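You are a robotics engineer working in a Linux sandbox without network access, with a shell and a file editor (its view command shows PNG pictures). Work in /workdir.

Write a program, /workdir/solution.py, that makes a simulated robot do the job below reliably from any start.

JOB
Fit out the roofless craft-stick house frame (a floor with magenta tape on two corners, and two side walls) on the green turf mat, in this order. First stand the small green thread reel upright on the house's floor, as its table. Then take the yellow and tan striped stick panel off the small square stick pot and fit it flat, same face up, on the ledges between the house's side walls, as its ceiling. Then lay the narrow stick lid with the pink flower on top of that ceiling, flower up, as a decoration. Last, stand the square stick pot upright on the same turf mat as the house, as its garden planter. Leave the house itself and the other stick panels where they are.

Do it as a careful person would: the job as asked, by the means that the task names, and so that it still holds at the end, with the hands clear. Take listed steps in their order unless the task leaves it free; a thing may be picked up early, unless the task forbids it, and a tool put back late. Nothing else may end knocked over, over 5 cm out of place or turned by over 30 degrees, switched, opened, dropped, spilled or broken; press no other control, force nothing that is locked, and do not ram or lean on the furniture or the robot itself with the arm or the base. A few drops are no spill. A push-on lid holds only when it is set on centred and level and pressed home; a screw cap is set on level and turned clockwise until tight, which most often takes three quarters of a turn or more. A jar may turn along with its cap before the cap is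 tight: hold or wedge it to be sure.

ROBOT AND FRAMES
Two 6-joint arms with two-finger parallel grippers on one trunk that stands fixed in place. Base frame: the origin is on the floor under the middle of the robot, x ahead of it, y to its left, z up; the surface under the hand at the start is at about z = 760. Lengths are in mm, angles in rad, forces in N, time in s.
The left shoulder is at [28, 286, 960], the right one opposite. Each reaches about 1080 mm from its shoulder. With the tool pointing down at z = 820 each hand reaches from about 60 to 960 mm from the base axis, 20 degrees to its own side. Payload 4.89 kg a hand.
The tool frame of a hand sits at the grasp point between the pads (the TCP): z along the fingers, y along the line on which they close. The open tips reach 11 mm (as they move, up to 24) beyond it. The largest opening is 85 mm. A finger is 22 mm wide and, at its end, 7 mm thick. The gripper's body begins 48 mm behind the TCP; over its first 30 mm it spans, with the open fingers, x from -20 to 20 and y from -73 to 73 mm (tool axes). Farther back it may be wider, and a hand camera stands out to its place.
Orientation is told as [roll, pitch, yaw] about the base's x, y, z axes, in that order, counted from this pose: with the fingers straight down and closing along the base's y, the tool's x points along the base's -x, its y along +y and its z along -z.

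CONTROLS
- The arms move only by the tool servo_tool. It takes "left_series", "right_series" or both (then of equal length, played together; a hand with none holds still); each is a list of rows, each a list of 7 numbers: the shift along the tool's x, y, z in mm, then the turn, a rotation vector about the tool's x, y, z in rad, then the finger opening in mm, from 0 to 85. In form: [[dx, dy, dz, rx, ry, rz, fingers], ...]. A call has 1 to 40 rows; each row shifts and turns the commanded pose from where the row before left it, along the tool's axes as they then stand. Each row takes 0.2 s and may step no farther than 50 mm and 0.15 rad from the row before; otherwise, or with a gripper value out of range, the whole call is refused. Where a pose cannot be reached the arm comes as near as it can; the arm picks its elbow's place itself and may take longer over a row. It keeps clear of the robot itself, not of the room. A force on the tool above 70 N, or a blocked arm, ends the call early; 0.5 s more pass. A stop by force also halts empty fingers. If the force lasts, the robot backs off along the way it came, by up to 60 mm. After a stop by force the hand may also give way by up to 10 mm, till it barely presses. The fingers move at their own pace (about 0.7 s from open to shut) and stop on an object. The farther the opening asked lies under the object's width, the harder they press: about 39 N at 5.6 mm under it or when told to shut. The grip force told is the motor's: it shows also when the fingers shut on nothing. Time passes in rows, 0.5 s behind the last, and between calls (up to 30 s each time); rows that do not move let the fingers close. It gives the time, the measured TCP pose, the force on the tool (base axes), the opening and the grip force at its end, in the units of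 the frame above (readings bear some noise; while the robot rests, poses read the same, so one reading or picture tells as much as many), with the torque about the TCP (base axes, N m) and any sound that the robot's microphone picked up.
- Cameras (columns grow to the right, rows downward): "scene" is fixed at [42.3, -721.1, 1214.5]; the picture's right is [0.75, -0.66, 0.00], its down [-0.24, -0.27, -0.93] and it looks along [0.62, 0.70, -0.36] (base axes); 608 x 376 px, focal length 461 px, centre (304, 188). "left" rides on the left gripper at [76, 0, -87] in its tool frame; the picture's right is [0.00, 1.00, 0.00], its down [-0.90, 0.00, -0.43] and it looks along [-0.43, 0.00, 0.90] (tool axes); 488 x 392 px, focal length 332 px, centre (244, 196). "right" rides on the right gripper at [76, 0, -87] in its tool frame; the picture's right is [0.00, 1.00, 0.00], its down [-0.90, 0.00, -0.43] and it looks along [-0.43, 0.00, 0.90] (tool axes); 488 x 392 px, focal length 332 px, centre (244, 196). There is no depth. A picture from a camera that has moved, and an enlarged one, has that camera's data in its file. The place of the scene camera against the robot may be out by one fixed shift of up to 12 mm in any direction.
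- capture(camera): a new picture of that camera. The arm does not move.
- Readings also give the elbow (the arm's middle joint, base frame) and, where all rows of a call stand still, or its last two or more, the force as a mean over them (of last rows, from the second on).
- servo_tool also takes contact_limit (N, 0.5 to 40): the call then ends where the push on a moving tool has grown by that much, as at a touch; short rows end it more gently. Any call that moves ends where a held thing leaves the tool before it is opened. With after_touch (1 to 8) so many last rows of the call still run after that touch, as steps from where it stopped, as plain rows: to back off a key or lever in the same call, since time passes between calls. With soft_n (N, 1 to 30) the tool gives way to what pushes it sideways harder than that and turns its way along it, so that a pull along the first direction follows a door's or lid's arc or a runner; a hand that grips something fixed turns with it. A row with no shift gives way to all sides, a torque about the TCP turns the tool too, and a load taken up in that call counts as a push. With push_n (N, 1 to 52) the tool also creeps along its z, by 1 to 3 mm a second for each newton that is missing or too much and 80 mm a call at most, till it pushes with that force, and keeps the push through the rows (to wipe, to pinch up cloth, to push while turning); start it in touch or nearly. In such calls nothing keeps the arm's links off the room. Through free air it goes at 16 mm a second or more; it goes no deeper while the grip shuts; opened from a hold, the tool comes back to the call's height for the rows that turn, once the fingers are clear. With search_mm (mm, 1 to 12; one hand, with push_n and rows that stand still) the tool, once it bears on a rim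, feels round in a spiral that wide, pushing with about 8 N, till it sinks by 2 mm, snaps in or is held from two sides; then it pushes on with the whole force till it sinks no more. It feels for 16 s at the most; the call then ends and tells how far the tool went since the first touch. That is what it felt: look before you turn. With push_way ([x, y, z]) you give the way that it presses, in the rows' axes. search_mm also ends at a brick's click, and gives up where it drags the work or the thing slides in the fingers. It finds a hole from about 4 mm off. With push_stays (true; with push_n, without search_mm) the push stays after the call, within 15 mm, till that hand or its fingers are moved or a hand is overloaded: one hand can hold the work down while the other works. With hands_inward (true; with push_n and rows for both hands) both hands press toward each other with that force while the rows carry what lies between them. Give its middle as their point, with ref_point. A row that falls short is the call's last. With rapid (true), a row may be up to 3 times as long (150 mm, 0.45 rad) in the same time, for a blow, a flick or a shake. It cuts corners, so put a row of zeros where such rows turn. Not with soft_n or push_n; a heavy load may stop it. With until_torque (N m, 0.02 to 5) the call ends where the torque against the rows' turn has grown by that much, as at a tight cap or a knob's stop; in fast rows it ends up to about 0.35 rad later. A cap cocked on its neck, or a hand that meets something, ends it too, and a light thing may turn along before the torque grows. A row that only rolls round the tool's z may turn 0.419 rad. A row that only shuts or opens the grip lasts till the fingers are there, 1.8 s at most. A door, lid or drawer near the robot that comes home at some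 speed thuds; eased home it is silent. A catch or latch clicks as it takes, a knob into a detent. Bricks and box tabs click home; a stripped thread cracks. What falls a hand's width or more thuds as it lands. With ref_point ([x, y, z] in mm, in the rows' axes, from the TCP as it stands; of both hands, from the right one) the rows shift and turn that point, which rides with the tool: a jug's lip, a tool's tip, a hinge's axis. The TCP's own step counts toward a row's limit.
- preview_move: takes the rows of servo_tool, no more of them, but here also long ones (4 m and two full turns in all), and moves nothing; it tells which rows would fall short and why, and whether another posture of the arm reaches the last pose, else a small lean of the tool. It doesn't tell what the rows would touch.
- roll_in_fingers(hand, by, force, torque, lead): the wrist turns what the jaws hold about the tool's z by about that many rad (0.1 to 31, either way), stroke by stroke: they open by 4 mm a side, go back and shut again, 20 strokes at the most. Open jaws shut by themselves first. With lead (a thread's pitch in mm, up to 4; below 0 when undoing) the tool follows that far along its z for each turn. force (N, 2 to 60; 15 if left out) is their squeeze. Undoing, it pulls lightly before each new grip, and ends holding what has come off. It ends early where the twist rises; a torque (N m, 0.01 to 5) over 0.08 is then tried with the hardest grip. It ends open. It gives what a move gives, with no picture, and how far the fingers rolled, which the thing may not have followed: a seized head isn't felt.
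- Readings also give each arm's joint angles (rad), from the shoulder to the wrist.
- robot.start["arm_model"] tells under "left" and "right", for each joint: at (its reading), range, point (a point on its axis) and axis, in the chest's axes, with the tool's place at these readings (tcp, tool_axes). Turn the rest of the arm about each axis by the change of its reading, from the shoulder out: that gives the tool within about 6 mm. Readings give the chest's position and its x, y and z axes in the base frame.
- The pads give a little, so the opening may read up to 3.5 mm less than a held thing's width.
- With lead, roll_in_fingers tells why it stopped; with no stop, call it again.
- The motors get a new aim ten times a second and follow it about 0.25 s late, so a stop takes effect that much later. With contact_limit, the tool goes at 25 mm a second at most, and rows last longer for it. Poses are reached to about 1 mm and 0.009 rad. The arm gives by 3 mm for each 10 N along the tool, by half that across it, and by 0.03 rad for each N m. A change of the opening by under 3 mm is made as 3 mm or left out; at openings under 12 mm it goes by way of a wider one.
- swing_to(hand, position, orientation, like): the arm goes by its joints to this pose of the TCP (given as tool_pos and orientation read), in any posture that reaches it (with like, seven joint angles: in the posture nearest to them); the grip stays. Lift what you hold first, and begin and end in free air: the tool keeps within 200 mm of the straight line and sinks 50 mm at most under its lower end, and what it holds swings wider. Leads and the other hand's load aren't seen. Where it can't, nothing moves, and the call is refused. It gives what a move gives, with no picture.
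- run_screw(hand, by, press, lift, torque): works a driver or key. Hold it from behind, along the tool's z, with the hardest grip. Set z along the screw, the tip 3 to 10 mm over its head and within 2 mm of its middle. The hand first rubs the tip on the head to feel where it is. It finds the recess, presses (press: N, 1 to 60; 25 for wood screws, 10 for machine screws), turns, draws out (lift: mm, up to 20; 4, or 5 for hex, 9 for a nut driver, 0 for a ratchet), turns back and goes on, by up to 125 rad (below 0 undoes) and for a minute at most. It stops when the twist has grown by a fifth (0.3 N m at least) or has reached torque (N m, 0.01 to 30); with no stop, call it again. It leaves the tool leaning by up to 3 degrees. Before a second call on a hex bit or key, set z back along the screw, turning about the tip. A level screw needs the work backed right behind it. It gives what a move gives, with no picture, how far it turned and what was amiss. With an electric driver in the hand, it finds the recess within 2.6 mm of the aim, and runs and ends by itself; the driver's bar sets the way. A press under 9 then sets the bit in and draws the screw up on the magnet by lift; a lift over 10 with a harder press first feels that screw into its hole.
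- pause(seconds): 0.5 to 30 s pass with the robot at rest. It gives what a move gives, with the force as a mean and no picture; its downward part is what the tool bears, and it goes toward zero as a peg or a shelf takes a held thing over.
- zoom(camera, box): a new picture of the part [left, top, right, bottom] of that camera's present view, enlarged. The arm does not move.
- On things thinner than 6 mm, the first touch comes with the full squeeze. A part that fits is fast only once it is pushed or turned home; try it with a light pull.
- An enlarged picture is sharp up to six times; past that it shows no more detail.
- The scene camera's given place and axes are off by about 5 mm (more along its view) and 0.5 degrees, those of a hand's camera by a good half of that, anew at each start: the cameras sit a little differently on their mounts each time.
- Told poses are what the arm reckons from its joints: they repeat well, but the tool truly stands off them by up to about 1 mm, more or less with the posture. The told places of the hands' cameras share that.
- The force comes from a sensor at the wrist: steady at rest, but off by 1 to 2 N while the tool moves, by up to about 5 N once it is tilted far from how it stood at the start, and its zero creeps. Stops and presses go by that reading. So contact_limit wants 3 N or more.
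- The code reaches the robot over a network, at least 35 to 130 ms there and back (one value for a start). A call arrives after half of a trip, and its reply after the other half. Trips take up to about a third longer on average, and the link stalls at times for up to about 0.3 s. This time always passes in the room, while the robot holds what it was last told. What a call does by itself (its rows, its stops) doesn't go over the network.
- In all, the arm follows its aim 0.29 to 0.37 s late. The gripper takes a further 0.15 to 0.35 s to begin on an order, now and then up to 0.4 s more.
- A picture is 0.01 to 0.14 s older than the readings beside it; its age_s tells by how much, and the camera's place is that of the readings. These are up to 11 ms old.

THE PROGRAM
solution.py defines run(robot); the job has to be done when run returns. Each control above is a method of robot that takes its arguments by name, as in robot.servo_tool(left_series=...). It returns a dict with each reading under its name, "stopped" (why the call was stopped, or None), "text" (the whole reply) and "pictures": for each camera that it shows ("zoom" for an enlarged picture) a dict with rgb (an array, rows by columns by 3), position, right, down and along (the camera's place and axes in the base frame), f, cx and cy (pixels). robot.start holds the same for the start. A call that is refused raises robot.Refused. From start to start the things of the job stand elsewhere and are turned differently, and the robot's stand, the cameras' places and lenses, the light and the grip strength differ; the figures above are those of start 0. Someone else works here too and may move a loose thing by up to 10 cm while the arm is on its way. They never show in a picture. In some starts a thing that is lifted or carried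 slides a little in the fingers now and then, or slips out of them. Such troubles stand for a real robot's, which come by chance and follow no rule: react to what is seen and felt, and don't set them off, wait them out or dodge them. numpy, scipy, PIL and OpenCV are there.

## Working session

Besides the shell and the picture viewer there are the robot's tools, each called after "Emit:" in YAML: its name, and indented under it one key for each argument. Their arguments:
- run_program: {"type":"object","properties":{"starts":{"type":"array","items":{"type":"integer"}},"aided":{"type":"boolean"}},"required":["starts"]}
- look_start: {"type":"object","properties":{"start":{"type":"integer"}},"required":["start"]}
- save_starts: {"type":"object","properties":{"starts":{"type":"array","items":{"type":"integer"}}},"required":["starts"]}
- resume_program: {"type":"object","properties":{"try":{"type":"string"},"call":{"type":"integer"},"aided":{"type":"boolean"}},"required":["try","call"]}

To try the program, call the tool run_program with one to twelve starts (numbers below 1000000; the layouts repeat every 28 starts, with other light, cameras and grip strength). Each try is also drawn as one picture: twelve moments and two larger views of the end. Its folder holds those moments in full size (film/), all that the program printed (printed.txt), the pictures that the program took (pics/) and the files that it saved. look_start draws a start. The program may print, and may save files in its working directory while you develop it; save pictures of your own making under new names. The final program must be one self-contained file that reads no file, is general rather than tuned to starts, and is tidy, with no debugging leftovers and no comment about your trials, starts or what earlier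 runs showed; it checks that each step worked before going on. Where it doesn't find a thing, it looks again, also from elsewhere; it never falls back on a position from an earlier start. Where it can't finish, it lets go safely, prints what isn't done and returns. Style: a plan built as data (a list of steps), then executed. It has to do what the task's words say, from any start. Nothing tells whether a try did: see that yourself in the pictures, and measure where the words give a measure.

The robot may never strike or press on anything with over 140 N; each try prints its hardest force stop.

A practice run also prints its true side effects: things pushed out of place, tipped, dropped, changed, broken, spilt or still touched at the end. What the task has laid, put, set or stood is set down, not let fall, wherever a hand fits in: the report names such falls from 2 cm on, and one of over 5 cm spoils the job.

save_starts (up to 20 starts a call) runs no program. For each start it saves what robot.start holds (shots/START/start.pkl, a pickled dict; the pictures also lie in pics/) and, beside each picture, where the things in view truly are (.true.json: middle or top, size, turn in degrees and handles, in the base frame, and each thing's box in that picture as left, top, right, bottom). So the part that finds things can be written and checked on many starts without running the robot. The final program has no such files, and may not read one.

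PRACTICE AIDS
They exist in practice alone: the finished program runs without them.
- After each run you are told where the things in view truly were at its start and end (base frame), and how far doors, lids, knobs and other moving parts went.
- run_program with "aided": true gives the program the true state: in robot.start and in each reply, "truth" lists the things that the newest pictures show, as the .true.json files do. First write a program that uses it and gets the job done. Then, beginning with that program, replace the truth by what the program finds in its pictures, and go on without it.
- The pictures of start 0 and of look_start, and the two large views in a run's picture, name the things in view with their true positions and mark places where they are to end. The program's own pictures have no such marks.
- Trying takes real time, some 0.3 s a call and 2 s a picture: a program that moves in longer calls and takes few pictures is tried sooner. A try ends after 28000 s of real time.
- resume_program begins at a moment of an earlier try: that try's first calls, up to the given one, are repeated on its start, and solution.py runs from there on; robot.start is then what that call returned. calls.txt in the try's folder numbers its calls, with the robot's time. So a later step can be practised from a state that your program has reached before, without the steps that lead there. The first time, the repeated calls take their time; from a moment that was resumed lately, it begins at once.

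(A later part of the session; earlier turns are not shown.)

```bash
cd /workdir && cat src/25_things.py src/30_hand.py
```

```text
# ---------------------------------------------------------------- the things of the job

TABLE_Z = 760.0
FLOOR_OVER_MAT = 20.0
CEILING_OVER_FLOOR = 75.0
PANEL_ON_POT = 49.0


def prism(corners, bottom, top):
    return np.array([(x, y, z) for x, y in corners for z in (bottom, top)], float)


def silhouette(colour, solid):
    """For a convex solid, a function that gives the edges of its outline in a view."""
    def edges(view, pose):
        corners = solid[cv2.convexHull(view.project(pose(solid)).astype(np.float32), returnPoints=False)[:, 0]]
        eye = pose.inverse()(view.camera.p)
        sides = []
        for start, end in zip(corners, np.roll(corners, -1, axis=0)):
            normal = np.cross(end - start, start - eye)
            normal *= np.sign(normal @ (start - solid.mean(axis=0))) / np.linalg.norm(normal)
            sides.append(edge(colour, start, end, normal))
        return joined(sides)
    return edges


# A thing's frame has its origin on the face that it rests on; the panel's lies on its top face.
# `key` is the middle of its largest patch of `colour`, and `radius` the size of that patch.
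Thing = namedtuple("Thing", "name colour key radius yaws edges solid")

REEL_SOLID = prism(circle(0, 0, 16)[1:], 0, 20)
REEL_EDGES = rim(GREEN, circle(0, 0, 16), 20) + rim(GREEN, circle(0, 0, 6.2, 12)[::-1], 20)
REEL = Thing("reel", GREEN, (0, 0, 16), 16, [0], lambda view, pose: REEL_EDGES, REEL_SOLID)

PANEL_STRIPES = joined([edge(PALE, (-50, y, 0), (50, y, 0), (0, side, 0), 6)
                        for y, side in ((35, 1), (15, -1), (-15, 1), (-25, -1))])
PANEL_EDGES = joined([PANEL_STRIPES]
                     + [edge(WOOD, (56.3 * s, -55, 0), (56.3 * s, 55, 0), (s, 0, 0), 10) for s in (-1, 1)]
                     + [edge(WOOD, (-50, 55 * s, 0), (50, 55 * s, 0), (0, s, 0), 6) for s in (-1, 1)])
PANEL = Thing("panel", WOOD, (0, 0, 0), 55, np.radians(range(0, 360, 5)), lambda view, pose: PANEL_EDGES,
              block((-57, 57), (-55, 55), (-4, 0)))
PANEL_IN_HOUSE = PANEL._replace(edges=lambda view, pose: PANEL_STRIPES)

LID_MARKS = joined([rim(PINK, circle(29.5 + 14.7 * math.cos(a), 7.8 + 14.7 * math.sin(a), 6.7, 4, a - 1.3, 2.6), 20)
                    for a in np.radians(range(-20, 340, 72))]
                   + [edge(PINK, (-44 + 2 * s, -17, 3), (-42.2 + 2 * s, 16, 3), (s, 0, 0)) for s in (-1, 1)])
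LID_EDGES = LID_MARKS + rim(WOOD, [(5, 19.4), (-22, 17.5)], 2) + rim(WOOD, [(-38, -20), (30, -23.6)], 2)
LID = Thing("lid", PINK, (29.5, 7.8, 20), 16, np.radians(range(0, 360, 5)), lambda view, pose: LID_EDGES,
            np.r_[block((-51, 49), (-24, 20), (0,)), prism(circle(29.5, 7.8, 21, 8), 18, 26)])
LID_ON_WOOD = LID._replace(edges=lambda view, pose: LID_MARKS)

POT_RIM = np.array([(29.3, 37.6), (-28.7, 30.6), (-29.3, -37.6), (28.7, -30.6)])
POT_SOLID = np.r_[prism(POT_RIM, 33, 43.5), prism(0.96 * POT_RIM, 0, 1)]
POT = Thing("pot", WOOD, (0, 0, 30), 31, np.radians(range(-90, 90, 6)), silhouette(WOOD, POT_SOLID), POT_SOLID)

# The house's frame lies in the middle of its floor, x leading in from the side with the tapes.
HOUSE_FRONT = joined([edge(MAGENTA, (-55.5, 43.7 * s, 0), (-51, 43.7 * s, 0), (0, -s, 0), 0.5) for s in (-1, 1)]
                     + [edge(MAGENTA, (-49.8, 45 * s, 0), (-49.8, 51 * s, 0), (1, 0, 0), 2) for s in (-1, 1)]
                     + [edge(LIGHT, (-56.6, -40, 0), (-56.6, 40, 0), (-1, 0, 0))])
HOUSE_EDGES = HOUSE_FRONT + edge(WOOD, (56.7, -45, 0), (56.7, 45, 0), (1, 0, 0))
HOUSE_SOLID = block((-60, 65), (-64, 64), (-FLOOR_OVER_MAT, 136))
TAPE = (-53.0, 49.5)

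NEAR_SHIFTS = grid(np.arange(-10, 10.1, 2.5), np.arange(-10, 10.1, 2.5), [0])


def likeness(view, thing, pose):
    return agreement(view, thing.edges(view, pose), pose)


def clearest(view, thing, poses, least=0.5):
    """The one of these poses at which the picture shows the thing best, or None if it shows at none."""
    best = max(filter(None, poses), key=lambda pose: likeness(view, thing, pose), default=None)
    return best if best and likeness(view, thing, best) > least else None


def settled(view, thing, guesses):
    """The thing's pose fitted to the picture, starting close to the best of these guesses."""
    scores = np.array([agreement(view, thing.edges(view, pose), pose, 2.5, NEAR_SHIFTS) for pose in guesses])
    guess, shift = np.unravel_index(scores.argmax(), scores.shape)
    pose = guesses[guess] + NEAR_SHIFTS[shift]
    return refine(view, thing.edges(view, pose), pose, (0, 1, 5) if len(thing.yaws) > 1 else (0, 1))


def spot(view, thing, level, near=(0, 0, 0), within=math.inf):
    """The pose of the thing if the picture shows it resting at this level, else None."""
    poses = []
    for centre, radius in view.patches(thing.colour):
        key = view.on_level(centre, level + thing.key[2])
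        if 0.6 < radius * view.pixel_size(key) / thing.radius < 1.6 and np.linalg.norm((key - near)[:2]) < within:
            poses.append(settled(view, thing, [Pose(key, yawed(a)).moved(*-np.array(thing.key)) for a in thing.yaws]))
    return clearest(view, thing, poses)


def sight(view, thing, expected, within, least=0.5):
    """The pose of a thing that ought to be at `expected`, or None if the picture doesn't show it thereabouts."""
    poses = [settled(view, thing, [expected]), spot(view, thing, expected.p[2], expected.p, within)]
    return clearest(view, thing, poses, least)


def spot_house(view):
    """The house's pose, from the pair of magenta patches that has its floor's edges about it; else None."""
    patches = [centre for centre, radius in view.patches(MAGENTA, 0.3) if radius < 0.025 * view.f]
    best_score, best = 0.3, None
    for pair in itertools.combinations(patches, 2):
        eye = view.camera.p
        rays = view.on_level(np.array(pair), eye[2] - 1) - eye
        right, left = sorted(eye + rays * 2 * TAPE[1] / np.linalg.norm(rays[0] - rays[1]), key=lambda p: p[1])
        pose = Pose((left + right) / 2, yawed(math.atan2(right[0] - left[0], left[1] - right[1]))).moved(x=-TAPE[0])
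        if TABLE_Z < pose.p[2] < TABLE_Z + 200 and abs(pose.yaw) < rad(45):
            pose = refine(view, HOUSE_EDGES, pose, (0, 1, 2, 5), (6, 4, 3, 2.5))
            score = agreement(view, HOUSE_EDGES, pose)
            if score > best_score:
                best_score, best = score, pose
    return best


# ---------------------------------------------------------------- arms

WRIST_UNDER = (0.3, 0.4, 0.0, 1.5, 2.5, 1.57, 0.0)      # the posture with the longest reach
WRIST_OVER = (0.3, 0.4, 0.0, 1.5, -0.2, -1.57, 0.0)     # keeps the wrist off the table under a flat tool
CAMERA_MOUNT = Pose([76, 0, -87], squared_up(np.array([[0, -0.902, -0.431], [1, 0, 0], [0, -0.431, 0.902]])))
SAFE_Z = 960.0
PARKING = np.array([500.0, 540.0, 1080.0])

# Points on the open gripper, its camera and the wrist, in the tool's frame.
HAND_HULL = np.r_[block((-11, 11), (-38, -30, 30, 38), (21, 10, 0, -10)),
                  block((-14, 14), (-60, -45, -30, 30, 45, 60), (-20, -35)),
                  block((-20, 20), range(-72, 73, 18), (-48, -63, -78)),
                  block((-40, 40), range(-40, 41, 20), (-100, -130, -160, -200)),
                  block((60, 95), (-25, 0, 25), (-75, -105))]


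def camera_pose(target, distance, heading, dip, roll):
    """The tool pose from which the hand's camera looks at `target` along that heading and dip."""
    camera = pointing(heading, dip, roll) @ yawed(math.pi / 2)
    return Pose(np.asarray(target) - distance * camera[:, 2], camera) @ CAMERA_MOUNT.inverse()


class Kinematics:
    """The arm model that the robot tells at the start."""

    JOINTS = [0, 1, 3, 4, 5, 6]

    def __init__(self, start, name):
        model = start["arm_model"][name]
        chest = Pose(start["chest position"], squared_up(np.array(start["chest axes"]).T))
        self.zero = np.array(model["at"])
        self.limits = np.array(model["range"])
        self.limits[3, 0] = 0.3
        self.points = chest(model["point"])
        self.axes = np.array(model["axis"]) @ chest.R.T
        self.tool = chest @ Pose(model["tcp"], squared_up(np.array(model["tool_axes"]).T))

    def forward(self, q):
        """The tool's pose, and a point and the axis of each joint."""
        frame, points, axes = Pose(), [], []
        for j in self.JOINTS:
            points.append(frame(self.points[j]))
            axes.append(frame.R @ self.axes[j])
            spin = cv2.Rodrigues(self.axes[j] * (q[j] - self.zero[j]))[0]
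            frame = frame @ Pose(self.points[j] - spin @ self.points[j], spin)
        return frame @ self.tool, np.array(points), np.array(axes)

    def solve(self, goal, seed, free_roll=False, spare=0.04):
        """Joint angles near `seed` that reach `goal` and stay `spare` inside their limits, or None."""
        q = np.array(seed, float)
        for _ in range(40):
            tool, points, axes = self.forward(q)
            miss = np.r_[(goal.p - tool.p) / 300, turn_vector(goal.R @ tool.R.T)]
            if np.abs(miss).max() < 1e-3:
                break
            jacobian = np.r_[np.cross(axes, tool.p - points).T / 300, axes.T]
            step = np.linalg.solve(jacobian.T @ jacobian + 1e-3 * np.eye(6), jacobian.T @ miss)
            q[self.JOINTS] += step * min(1.0, 0.4 / np.abs(step).max())
            q[3] = max(q[3], 0.1)
        else:
            return None
        if free_roll:
            q[6] = wrap(q[6])
        inside = (q > self.limits[:, 0] + spare) & (q < self.limits[:, 1] - spare)
        same_wrist = q[5] * np.sign(seed[5]) > 0.2 + spare
        outer = np.r_[points[3:], [tool.p]][:, :2]
        off_trunk = np.linalg.norm(outer, axis=1).min() > 220 + 200 * spare
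        off_mount = np.linalg.norm(outer - points[0, :2], axis=1).min() > 180 + 200 * spare
        return q if inside[self.JOINTS].all() and same_wrist and off_trunk and off_mount else None

    def line(self, start, q, goal, stride=40.0, spare=0.04):
        """Poses on a straight line to `goal`, yawing whichever way round the wrist allows, and the last angles."""
        twist = Rotation.from_matrix(goal.R @ start.R.T).as_quat()
        short_way = wrap(2 * math.atan2(twist[2], twist[3]))
        for yaw in (short_way, short_way - math.copysign(2 * math.pi, short_way)):
            rest = turn_vector(start.R.T @ yawed(-yaw) @ goal.R)
            count = math.ceil(max(np.linalg.norm(goal.p - start.p) / stride,
                                  (abs(yaw) + np.linalg.norm(rest)) / 0.13, 1))
            poses, angles = [], q
            for t in np.arange(1, count + 1) / count:
                poses.append(Pose(start.p + t * (goal.p - start.p), yawed(t * yaw) @ start.R @ turn(t * rest)))
                angles = self.solve(poses[-1], angles, spare=spare)
                if angles is None:
                    break
            else:
                return poses, angles
        return None, None

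    def can_follow(self, poses, posture):
        """Joint angles at the first of these poses if straight lines through them all can be run, else None."""
        first = q = self.solve(poses[0], posture, free_roll=True, spare=0.1)
        for start, goal in zip(poses, poses[1:]):
            if q is not None:
                q = self.line(start, q, goal, stride=80.0, spare=0.1)[1]
        return None if q is None else first


class Hand:
    """One arm with its gripper and camera."""

    def __init__(self, robot, name):
        self.robot, self.name = robot, name
        self.side = 1 if name == "left" else -1
        self.arm = Kinematics(robot.start, name)
        self.reading = robot.start
        self.aim = self.pose
        self.opening = 85.0
        self.white = None
        self.mount, self.mount_clarity = CAMERA_MOUNT, 0.3

    @property
    def pose(self):
        angles = self.reading[self.name + "_orientation"]
        return Pose(self.reading[self.name + "_tool_pos"], Rotation.from_euler("xyz", angles).as_matrix() @ TOOL_DOWN)

    @property
    def joints(self):
        return np.array(self.reading[self.name + "_joint angles"])

    @property
    def width(self):
        return self.reading[self.name + "_width"]

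    def _play(self, poses, openings, **options):
        """Send the tool through these poses. Tells why it stopped early, or None."""
        rows, last = [], self.aim
        for pose, opening in zip(poses, openings):
            step = last.inverse() @ pose
            rows.append([float(v) for v in (*step.p, *turn_vector(step.R), opening)])
            last = pose
        for first in range(0, len(rows), 40):
            self.reading = self.robot.servo_tool(**{self.name + "_series": rows[first:first + 40]}, **options)
            if self.reading["stopped"]:
                self.aim = self.pose
                return self.reading["stopped"]
        self.aim = last
        return None

    def _confirm(self, goal, stopped):
        miss = goal.inverse() @ self.pose
        if stopped or np.linalg.norm(miss.p) > 6 or np.linalg.norm(turn_vector(miss.R)) > 0.05:
            self.aim = self.pose
            raise Trouble(f"the {self.name} hand did not get where it was sent ({stopped or 'it fell short'})")
        self.aim = goal @ Pose(0.25 * miss.p, turn(0.25 * turn_vector(miss.R)))

    def move(self, goal, opening=None, stride=40.0):
        """Go straight to `goal`, `stride` mm a row."""
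        poses, _ = self.arm.line(self.aim, self.joints, goal, stride)
        if poses is None:
            raise Trouble(f"the {self.name} arm has no straight way to its next pose")
        if opening is not None:
            self.opening = opening
        self._confirm(goal, self._play(poses, [self.opening] * len(poses)))

    def lower(self, depth):
        """Sink by `depth` at most, till something is touched. Tells whether it was."""
        count = math.ceil(depth / 1.5)
        start = self.aim
        poses = [start + UP * (-depth * k / count) for k in range(1, count + 1)]
        stopped = self._play(poses, [self.opening] * count, contact_limit=3)
        self.aim = Pose(self.aim.p, start.R)
        return stopped is not None

    def fingers(self, *openings, press=0):
        """Step the fingers through these openings, bearing down with `press` N meanwhile."""
        options = {"push_n": press, "push_way": (self.aim.R.T @ -UP).tolist()} if press else {}
        self.opening = openings[-1]
        self._play([self.aim] * len(openings), openings, **options)
        if press:
            self.aim = Pose(self.pose.p, self.aim.R)

    def wait(self, seconds):
        self.reading = self.robot.pause(seconds=seconds)

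    def swing(self, goal, joints):
        angles = Rotation.from_matrix(goal.R @ TOOL_DOWN).as_euler("xyz")
        self.reading = self.robot.swing_to(hand=self.name, position=goal.p.tolist(), orientation=angles.tolist(),
                                           like=[float(v) for v in joints])
        self._confirm(goal, self.reading["stopped"])

    def cross(self, goal, joints):
        """Go through free air to `goal`: straight if the wrist allows, once unwound; else draw back and swing."""
        unwind = joints[6] - self.joints[6]
        if abs(unwind) > 2.5:
            way_round = np.sign(self.arm.axes[6] @ self.arm.tool.R[:, 2])
            poses = [self.aim @ Pose(R=yawed(way_round * angle)) for angle in np.linspace(0, unwind, 17)[1:]]
            self._confirm(poses[-1], self._play(poses, [self.opening] * len(poses)))
        if self.arm.line(self.aim, self.joints, goal)[0] is None:
            with suppress(Trouble):
                self.move(self.aim + (PARKING * [1, self.side, 1] - self.aim.p) / 2)
        if self.arm.line(self.aim, self.joints, goal)[0] is None:
            self.swing(goal, joints)
        self.move(goal)

    def travel(self, goal, joints):
        """Go up, across and down to `goal` in the posture of `joints`. The posture is changed out at the side."""
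        if self.aim.p[2] < SAFE_Z - 5:
            self.move(self.aim + UP * (SAFE_Z - self.aim.p[2]))
        if self.joints[5] * joints[5] < 0:
            self.park()
            self.swing(*self.parking(joints))
        if goal.p[2] < SAFE_Z:
            self.cross(goal + UP * (SAFE_Z - goal.p[2]), joints)
            self.move(goal)
        else:
            self.cross(goal, joints)

    def parking(self, joints):
        """A pose out of the way in the posture of `joints`, and its joint angles."""
        posture, axes = (WRIST_UNDER, pointing(0, rad(80), 0)) if joints[5] > 0 else (WRIST_OVER, pointing(0, rad(35)))
        pose = Pose(PARKING * [1, self.side, 1], axes)
        return pose, self.arm.solve(pose, posture, free_roll=True)

    def park(self):
        pose, joints = self.parking(self.joints)
        if np.linalg.norm(pose.p - self.aim.p) > 5:
            self.travel(pose, joints)

    def face(self, target, distance, heading, dip, rolls, postures=(WRIST_UNDER, WRIST_OVER)):
        """Bring the camera to look at `target`, with the roll and posture that are nearest. Tells whether it can."""
        goals = [camera_pose(target, distance, heading, dip, roll) for roll in rolls]
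        ways = [(goal, self.arm.solve(goal, posture, free_roll=True, spare=0.1)) for goal in goals for posture in postures]
        ways = [(goal, joints) for goal, joints in ways if joints is not None]
        if ways:
            self.travel(*min(ways, key=lambda way: abs(way[1] - self.joints).sum()))
        return bool(ways)

    def _view(self, picture):
        return View(picture, self.pose @ self.mount, self.white, map(self.pose, finger_solids(self.width)))

    def view(self):
        return self._view(self.robot.capture(camera=self.name)["pictures"][self.name])

    def close_up(self, target, half):
        """An enlarged view of what lies within `half` mm of `target`."""
        lens = self.robot.start["pictures"][self.name]
        size = np.array(lens["rgb"].shape[1::-1])
        local = (self.pose @ self.mount).inverse()(target)
        reach = size * min(half * lens["f"] / local[2] / size[1], 0.5)
        centre = np.clip([lens["cx"], lens["cy"]] + lens["f"] * local[:2] / local[2], reach, size - reach)
        box = [int(v) for v in (*(centre - reach), *(centre + reach))]
        return self._view(self.robot.zoom(camera=self.name, box=box)["pictures"]["zoom"])

    def overview(self, y):
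        """A view straight down on the table. The white paper gives the colour balance, the fingers the mount."""
        if not self.face([520, y, TABLE_Z], 460, 0, math.pi / 2, [0], [WRIST_UNDER]):
            raise Trouble(f"the {self.name} hand cannot get over the table")
        picture = self.robot.capture(camera=self.name)["pictures"][self.name]
        if self.white is None:
            pixels = picture["rgb"].reshape(-1, 3).astype(float)
            self.white = np.median(pixels[pixels.sum(axis=1) > np.median(pixels.sum(axis=1))], axis=0)
        clarity, mount = mount_from_fingers(View(picture, CAMERA_MOUNT, self.white), self.width)
        if clarity > self.mount_clarity:
            self.mount, self.mount_clarity = mount, clarity
        return self._view(picture)
```

```bash
cd /workdir && cat src/40_steps.py
```

```text
# ---------------------------------------------------------------- the work

OVERVIEWS = {"right": (-150, -300), "left": (210, 60)}      # where across the table each hand looks down
HOUSE_LOOKOUTS = ((30, 50), (130, 45), (-70, 45))           # y and dip for a first look beyond the table
INSPECTIONS = ((260, 0, 65), (260, -20, 58), (300, 0, 80), (280, 15, 58))   # distance, heading and dip
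ROLLS = np.radians([0, 90, 180, 270])
TABLE_CELLS = grid(np.arange(100, 900, 4.0), np.arange(-600, 600, 4.0), [TABLE_Z]).reshape(200, 300, 3)

# One way to do an errand: `turn` is the thing's symmetry that the grip is taken with.
Way = namedtuple("Way", "hand turn grip joints")
Load = namedtuple("Load", "hand errand trail")


def apart(thing, pose, other):
    """How far the thing's corners lie from each other in these two poses."""
    return np.linalg.norm(pose(thing.solid) - other(thing.solid), axis=1).max()


def touches(points, pose, solid, margin=6.0):
    """Whether a point lies in or under the box about this solid."""
    local = pose.inverse()(points)
    return ((local < solid.max(axis=0) + margin).all(axis=1)
            & (local[:, :2] > solid.min(axis=0)[:2] - margin).all(axis=1)).any()


class Job:
    """What has been seen so far, and the actions that the plan is made of."""

    def __init__(self, robot):
        self.hands = {name: Hand(robot, name) for name in OVERVIEWS}
        self.left, self.right = self.hands["left"], self.hands["right"]
        self.house = None
        self.clutter = None
        self.places = {}        # by name: things that wait on the table, with their poses
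        self.goals = {}         # by name: where things that have been brought to the house ought to be
        self.load = None

    def make_room(self, hand):
        (self.right if hand is self.left else self.left).park()

    # ---- looking

    def survey(self, errands):
        """Note where the things lie and which parts of the table are bare."""
        views = [hand.overview(y) for hand in self.hands.values() for y in OVERVIEWS[hand.name]]
        paper = np.array([view.sample(PAPER, view.project(TABLE_CELLS)) for view in views])
        bare = (np.nansum(paper, axis=0) + 0.05) / (np.isfinite(paper).sum(axis=0) + 0.1)
        self.clutter = ndimage.gaussian_filter(1 - bare, 2)
        for errand in errands:
            pose = next(filter(None, (spot(view, errand.thing, errand.level) for view in views)), None)
            if pose:
                self.places[errand.thing.name] = errand.thing, pose

    def find_house(self):
        """Find the house from afar, then measure it from in front."""
        self.make_room(self.left)
        for y, dip in HOUSE_LOOKOUTS:
            if not self.left.face([880, y, TABLE_Z + 100], 420, rad(-10), rad(dip), [0]):
                continue
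            rough = spot_house(self.left.view())
            if rough and self.left.face(rough([-20, 0, 30]), 280, rough.yaw, rad(50), [math.pi], [WRIST_OVER]):
                self.house = spot_house(self.left.close_up(rough([-20, 0, 30]), 95))
                if self.house:
                    return
        raise Trouble("the house is not to be seen")

    def mat_view(self, hand, y):
        self.make_room(hand)
        if not hand.face(self.house([-110, y, -FLOOR_OVER_MAT]), 330, -hand.side * rad(10), rad(62), [0]):
            raise Trouble("the mat is out of reach")
        return hand.view()

    def search(self, errand):
        """Look for the thing all over the table, then on the mat."""
        for name in sorted(self.hands, key=lambda name: name != errand.hands[0]):
            self.make_room(self.hands[name])
            for y in OVERVIEWS[name]:
                pose = spot(self.hands[name].overview(y), errand.thing, errand.level)
                if pose:
                    return pose
        front = self.house([-110, 0, -FLOOR_OVER_MAT])
        pose = spot(self.mat_view(self.hands[errand.hands[0]], 0), errand.thing, front[2], front, 170)
        if not pose:
            raise Trouble(f"the {errand.thing.name} is not to be seen the right way up")
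        return pose

    def in_place(self, errand, eye):
        """Whether the thing is seen where it ought to be, from any of a few sides."""
        self.make_room(eye)
        goal = self.goals[errand.thing.name]
        for distance, heading, dip in INSPECTIONS:
            if eye.face(goal.p, distance, self.house.yaw + eye.side * rad(heading), rad(dip), ROLLS):
                pose = sight(eye.close_up(goal.p, 90), errand.placed, goal, 80)
                if pose and (abs(self.house.R.T @ (pose.p - goal.p))[:2] < errand.tolerance).all():
                    return True
        return False

    # ---- goals, in the house's frame

    def floor_spot(self):
        """A little toward the front, so that the gripper's body stays outside the walls."""
        return Pose([-21, 0, 0])

    def ledges(self):
        """Post the right hand above the house to watch the panel go in, and measure the house from there."""
        self.make_room(self.right)
        if not any(self.right.face(self.house([-55, 0, 60]), 290, self.house.yaw, rad(dip), [math.pi / 2], [WRIST_UNDER])
                   for dip in (75, 68, 60)):
            raise Trouble("the right hand cannot get above the house")
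        view = self.right.close_up(self.house.p, 75)
        house = refine(view, HOUSE_EDGES, self.house, reaches=(6, 4, 3, 2.5))
        if agreement(view, HOUSE_EDGES, house) < 0.3:
            self.find_house()
            raise Trouble("the house was not where it had been")
        self.house = house
        return self.ceiling_spot()

    def ceiling_spot(self):
        return Pose([0, 0, CEILING_OVER_FLOOR])

    def turf_spot(self):
        """The place with the most free turf about it, in front of the house and rather off its doorway."""
        view = self.mat_view(self.left, 60)
        cells = grid(np.arange(-200, 0, 2.0), np.arange(-200, 200, 2.0), [-FLOOR_OVER_MAT])
        turf = view.sample(TURF, view.project(self.house(cells))) > 0.5
        room = 2 * ndimage.distance_transform_edt(np.pad(turf.reshape(100, 200), 1))[1:-1, 1:-1].ravel()
        best = (room - 0.05 * abs(cells[:, 1] - 100)).argmax()
        if room[best] < 40:
            raise Trouble("no free turf is to be seen in front of the house")
        return Pose(cells[best])

    # ---- carrying

    def crowding(self, tool):
        """How much the hand in this pose would be among other things."""
        points = tool(HAND_HULL)
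        cells = (points[:, :2] - TABLE_CELLS[0, 0, :2]) / 4
        clutter = ndimage.map_coordinates(self.clutter, cells.T, order=1, mode="nearest")
        solids = [(pose, thing.solid) for thing, pose in self.places.values()] + [(self.house, HOUSE_SOLID)]
        return clutter @ ramp(points[:, 2] - TABLE_Z, 90, 10) + 100 * any(touches(points, *solid) for solid in solids)

    def choose(self, errand, pose, goal):
        """The least crowded and least twisted way to take the thing with which the arm also gets to the goal."""
        ways = []
        for (i, name), (k, grip), angle in itertools.product(enumerate(errand.hands), enumerate(errand.grips), errand.turns):
            hand, frame = self.hands[name], pose @ Pose(R=yawed(angle))
            take = frame @ grip.take
            twist = abs(wrap(math.atan2(take.R[1, 2], take.R[0, 2]) + 0.3 * hand.side))
            ways.append((self.crowding(take) + 2 * twist + 20 * i + 2 * k, hand, angle, grip, frame))
        for _, hand, angle, grip, frame in sorted(ways, key=lambda way: way[0]):
            take, put = frame @ grip.take, goal @ grip.hold
            before = take + frame.R @ errand.standoff
            front = put + self.house.R @ errand.entry
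            route = [before + UP * (SAFE_Z - before.p[2]), before, take, take + UP * (front.p[2] - take.p[2]), front, put]
            joints = hand.arm.can_follow(route, errand.posture)
            if joints is not None:
                return Way(hand, Pose(R=yawed(angle)), grip, joints)
        raise Trouble(f"no arm can take the {errand.thing.name} where it lies and bring it to its place")

    def approach(self, errand, pose, goal):
        """Bring the open fingers about the thing, looking on the way and following it if it is moved."""
        for _ in range(5):
            way = self.choose(errand, pose, goal)
            if not errand.watched:
                self.make_room(way.hand)
            for stage, standoff in enumerate((errand.standoff + 90 * UP, errand.standoff, 0 * UP)):
                frame = pose @ way.turn
                station = frame @ way.grip.take + frame.R @ standoff
                if stage == 0:
                    way.hand.travel(station, way.joints)
                else:
                    way.hand.move(station, errand.opening, stride=12 if stage == 2 else 20)
                view = way.hand.view()
                seen = sight(view, errand.thing, pose, 160, least=0.3)
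                if not seen and stage == 0:
                    raise Trouble(f"the {errand.thing.name} is no longer where it was seen")
                moved = not seen or apart(errand.thing, seen, pose) > (20 if stage == 0 else errand.slack)
                pose = clearest(view, errand.thing, [seen], 0.6) or pose
                if moved:
                    break
            else:
                return way, frame
            if stage == 2:
                way.hand.move(station + frame.R @ errand.standoff, stride=12)
        raise Trouble(f"the {errand.thing.name} does not stay in one place")

    def grasp(self, errand, hand):
        if errand.press:
            hand.lower(12)
        hand.fingers(*errand.closing, press=errand.press)
        if not errand.width[0] < hand.width < errand.width[1]:
            hand.fingers(errand.opening, errand.opening)
            raise Trouble(f"the fingers did not close on the {errand.thing.name} as they should")
        self.load = Load(hand, errand, [])

    def holding(self):
        return self.load is not None and self.load.hand.width > self.load.errand.closing[-1] + 1

    def carry(self, goal, stride=20.0):
        hand, errand, trail = self.load
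        trail.append(hand.aim)
        hand.move(goal, stride=stride)
        if not self.holding():
            raise Trouble(f"the {errand.thing.name} has slipped out of the fingers")

    def watch(self, thing, way, hold):
        """The tool's pose in the frame of the held thing, as the right hand's camera sees it."""
        expected = way.hand.pose @ hold.inverse() @ way.turn.inverse()
        pose = sight(self.right.close_up(expected.p, 75), thing, expected.level(), 40, least=0.4)
        if not pose or apart(thing, pose, expected) > 30:
            raise Trouble(f"the {thing.name} is not seen where the hand should hold it")
        return (pose @ way.turn).inverse() @ way.hand.pose

    def set_down(self, errand, way, goal):
        """Bring the held thing in over its goal and lower it till it rests; a watched one till it rests true."""
        hand, hold = way.hand, way.grip.hold
        self.carry(goal @ hold + self.house.R @ errand.entry)
        self.goals[errand.thing.name] = goal @ way.turn.inverse()
        if errand.watched:
            hold = self.watch(errand.thing, way, hold)
            self.carry(goal @ hold + self.house.R @ errand.entry, 15)
        self.carry(goal @ hold + UP * errand.hover, 15)
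        for _ in range(3):
            if errand.watched:
                across = self.watch(errand.placed, way, hold)       # between the walls only the stripes stand out
                hold = Pose([hold.p[0], *across.p[1:]], across.R)
                self.carry(goal @ hold + UP * 7, 5)
            if not hand.lower(hand.aim.p[2] - (goal @ hold).p[2] + 10):
                raise Trouble(f"the {errand.thing.name} came down on nothing")
            if not errand.watched or abs((goal.inverse() @ hand.pose @ self.watch(errand.placed, way, hold).inverse()).p[1]) < 1.2:
                break
            self.carry(hand.aim + UP * 7, 5)
        else:
            raise Trouble(f"the {errand.thing.name} does not settle between the walls")
        self.release(hand.width + 11)
        hand.move(hand.aim + self.house.R @ [-50, 0, 50], 85)

    def release(self, opening):
        hand, self.load = self.load.hand, None
        hand.fingers(opening, opening)
        hand.move(hand.aim.moved(z=-60), stride=12)

    def deliver(self, errand):
        """Take a thing to its place, and see that it is there."""
        thing, eye = errand.thing, self.right if errand.watched else self.hands[errand.hands[0]]
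        if thing.name in self.goals and self.in_place(errand, eye):
            return
        pose = self.places.pop(thing.name)[1] if thing.name in self.places else self.search(errand)
        goal = errand.goal(self)
        goal = self.house @ goal
        way, frame = self.approach(errand, pose, goal)
        self.grasp(errand, way.hand)
        self.carry(way.hand.aim + frame.R @ errand.lift, 8)
        self.carry(way.hand.aim + UP * ((goal @ way.grip.hold).p[2] + errand.entry[2] - way.hand.aim.p[2]), 8)
        self.set_down(errand, way, goal)
        if not self.in_place(errand, eye if errand.watched else way.hand):
            raise Trouble(f"the {thing.name} is not seen in its place")

    def stand_down(self):
        """Put back what is held, by the way it came, and get both hands clear."""
        if self.load:
            hand, errand, trail = self.load
            hand.wait(1)
            if self.holding():
                with suppress(Trouble):
                    for pose in trail[:0:-1]:
                        hand.move(pose, stride=20)
                hand.lower(min(hand.aim.p[2] - (trail[0].p[2] if trail else TABLE_Z) + 3, 250))
                self.release(errand.opening)
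            self.load = None
        for hand in sorted(self.hands.values(), key=lambda hand: hand.aim.p[2]):
            with suppress(Trouble):
                if hand.aim.p[2] < SAFE_Z:
                    hand.move(hand.aim.moved(z=-60), stride=12)
            hand.opening = 85.0
            hand.park()


# ---------------------------------------------------------------- the plan

# The tool's pose in the thing's frame as the fingers close, and once they hold it.
Grip = namedtuple("Grip", "take hold")

Errand = namedtuple("Errand", [
    "thing", "placed",      # how it looks on the table, and at its goal
    "level",                # the height of its frame where it waits
    "hands", "posture",     # who may take it, best first, and with which wrist
    "grips", "turns",       # how it may be taken, best first, and its symmetries
    "standoff", "lift",     # in its frame: where the fingers come from, and where they go first with it
    "slack",                # how far it may be from where the fingers are aimed
    "opening", "closing",   # the fingers' opening on the way in, and the openings they shut by
    "press",                # N with which the tips bear on the table while they shut
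    "width",                # the openings that mean a good hold
    "goal",                 # gives its place in the house's frame
    "entry", "hover",       # in the house's frame: where it waits in front of its place, and how high it comes in
    "watched",              # whether the other hand's camera guides it in
    "tolerance",            # how far along and across the house it may end from its goal
])


def tips_at(point, axes, opening, beyond):
    """The tool pose whose finger tips, at this opening, reach `beyond` past the point."""
    return Pose(point, axes).moved(z=beyond - tip_reach(opening))


def reel_grip():
    """From the side with a flat tool, which fits in at the house's front."""
    pose = tips_at([0, 0, 15.5], pointing(0, rad(27)), 32, 8)
    return Grip(pose, pose)


def panel_grip():
    """By its faces at the overhanging edge; the lower finger tips it up till it lies along the tool."""
    return Grip(tips_at([-39, 0, 14.8], pointing(0, rad(12), math.pi / 2), 2, 0),
                Pose([-66, 0, -1], pointing(0, 0, math.pi / 2)))


def lid_grip(dip, roll):
    """By its long edges at the end away from the flower, with the tips' lower corners on the table."""
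    pose = tips_at([-36, 0, 0], pointing(0, rad(dip), rad(roll)), 52, 0).moved(x=11 if roll else -11)
    return Grip(pose + 5 * UP, pose)


def pot_grip():
    """From above across either pair of its sides, with the camera on the side away from the house."""
    pose = tips_at([0, 0, 26], pointing(0, rad(70), 0), 62, 5)
    return Grip(pose, pose)


LID_GRIPS = [lid_grip(*how) for how in ((75, 180), (70, 180), (65, 180), (75, 0), (65, 0), (60, 180), (55, 180))]
STAND_REEL = Errand(
    REEL, REEL, TABLE_Z, ("left", "right"), WRIST_OVER, [reel_grip()], np.radians(range(-120, 121, 10)),
    standoff=np.array([-40, 0, 40]), lift=(-18, 0, 19), slack=5, opening=60, closing=(44, 36, 0, 0), press=0, width=(28, 35),
    goal=Job.floor_spot, entry=(-110, 0, 30), hover=12, watched=False, tolerance=(20, 30))
FIT_PANEL = Errand(
    PANEL, PANEL_IN_HOUSE, TABLE_Z + PANEL_ON_POT, ("left",), WRIST_OVER, [panel_grip()], (0, math.pi),
    standoff=np.array([-35, 0, 0]), lift=(0, 0, 30), slack=12, opening=54, closing=(46, 38, 30, 22, 14, 0), press=0, width=(1, 6),
    goal=Job.ledges, entry=(-135, 0, 15), hover=15, watched=True, tolerance=(15, 4))
LAY_LID = Errand(
    LID, LID_ON_WOOD, TABLE_Z, ("right", "left"), WRIST_UNDER, LID_GRIPS, (0,),
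    standoff=np.array([0, 0, 22]), lift=(0, 0, 25), slack=5, opening=52, closing=(49, 46, 43, 40, 37, 35, 35, 35), press=4,
    width=(38, 44), goal=Job.ceiling_spot, entry=(-130, 0, 32), hover=22, watched=False, tolerance=(25, 25))
STAND_POT = Errand(
    POT, POT, TABLE_Z, ("left", "right"), WRIST_UNDER, [pot_grip()], np.radians([7, -90, 90, 187]),
    standoff=np.array([0, 0, 55]), lift=(0, 0, 25), slack=7, opening=85, closing=(78, 70, 62, 0, 0), press=0, width=(51, 72),
    goal=Job.turf_spot, entry=(-20, 0, 30), hover=20, watched=False, tolerance=(16, 25))

PLAN = [
    ("look over the table", Job.survey, [STAND_REEL, FIT_PANEL, LAY_LID]),
    ("find the house", Job.find_house),
    ("stand the reel on the house's floor", Job.deliver, STAND_REEL),
    ("fit the panel on the ledges", Job.deliver, FIT_PANEL),
    ("lay the lid on the ceiling", Job.deliver, LAY_LID),
    ("stand the pot on the turf mat", Job.deliver, STAND_POT),
]
ATTEMPTS = 5


def run(robot):
    job = Job(robot)
    for index, (says, action, *details) in enumerate(PLAN):
        for _ in range(ATTEMPTS):
            try:
                action(job, *details)
                break
            except (Trouble, robot.Refused) as trouble:
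                print(f"Could not {says}: {trouble}")
                with suppress(Trouble, robot.Refused):
                    job.stand_down()
        else:
            print("Not done: " + "; ".join(step[0] for step in PLAN[index:]))
            return
    with suppress(Trouble, robot.Refused):
        job.stand_down()
    print("All four things are in their places.")
```

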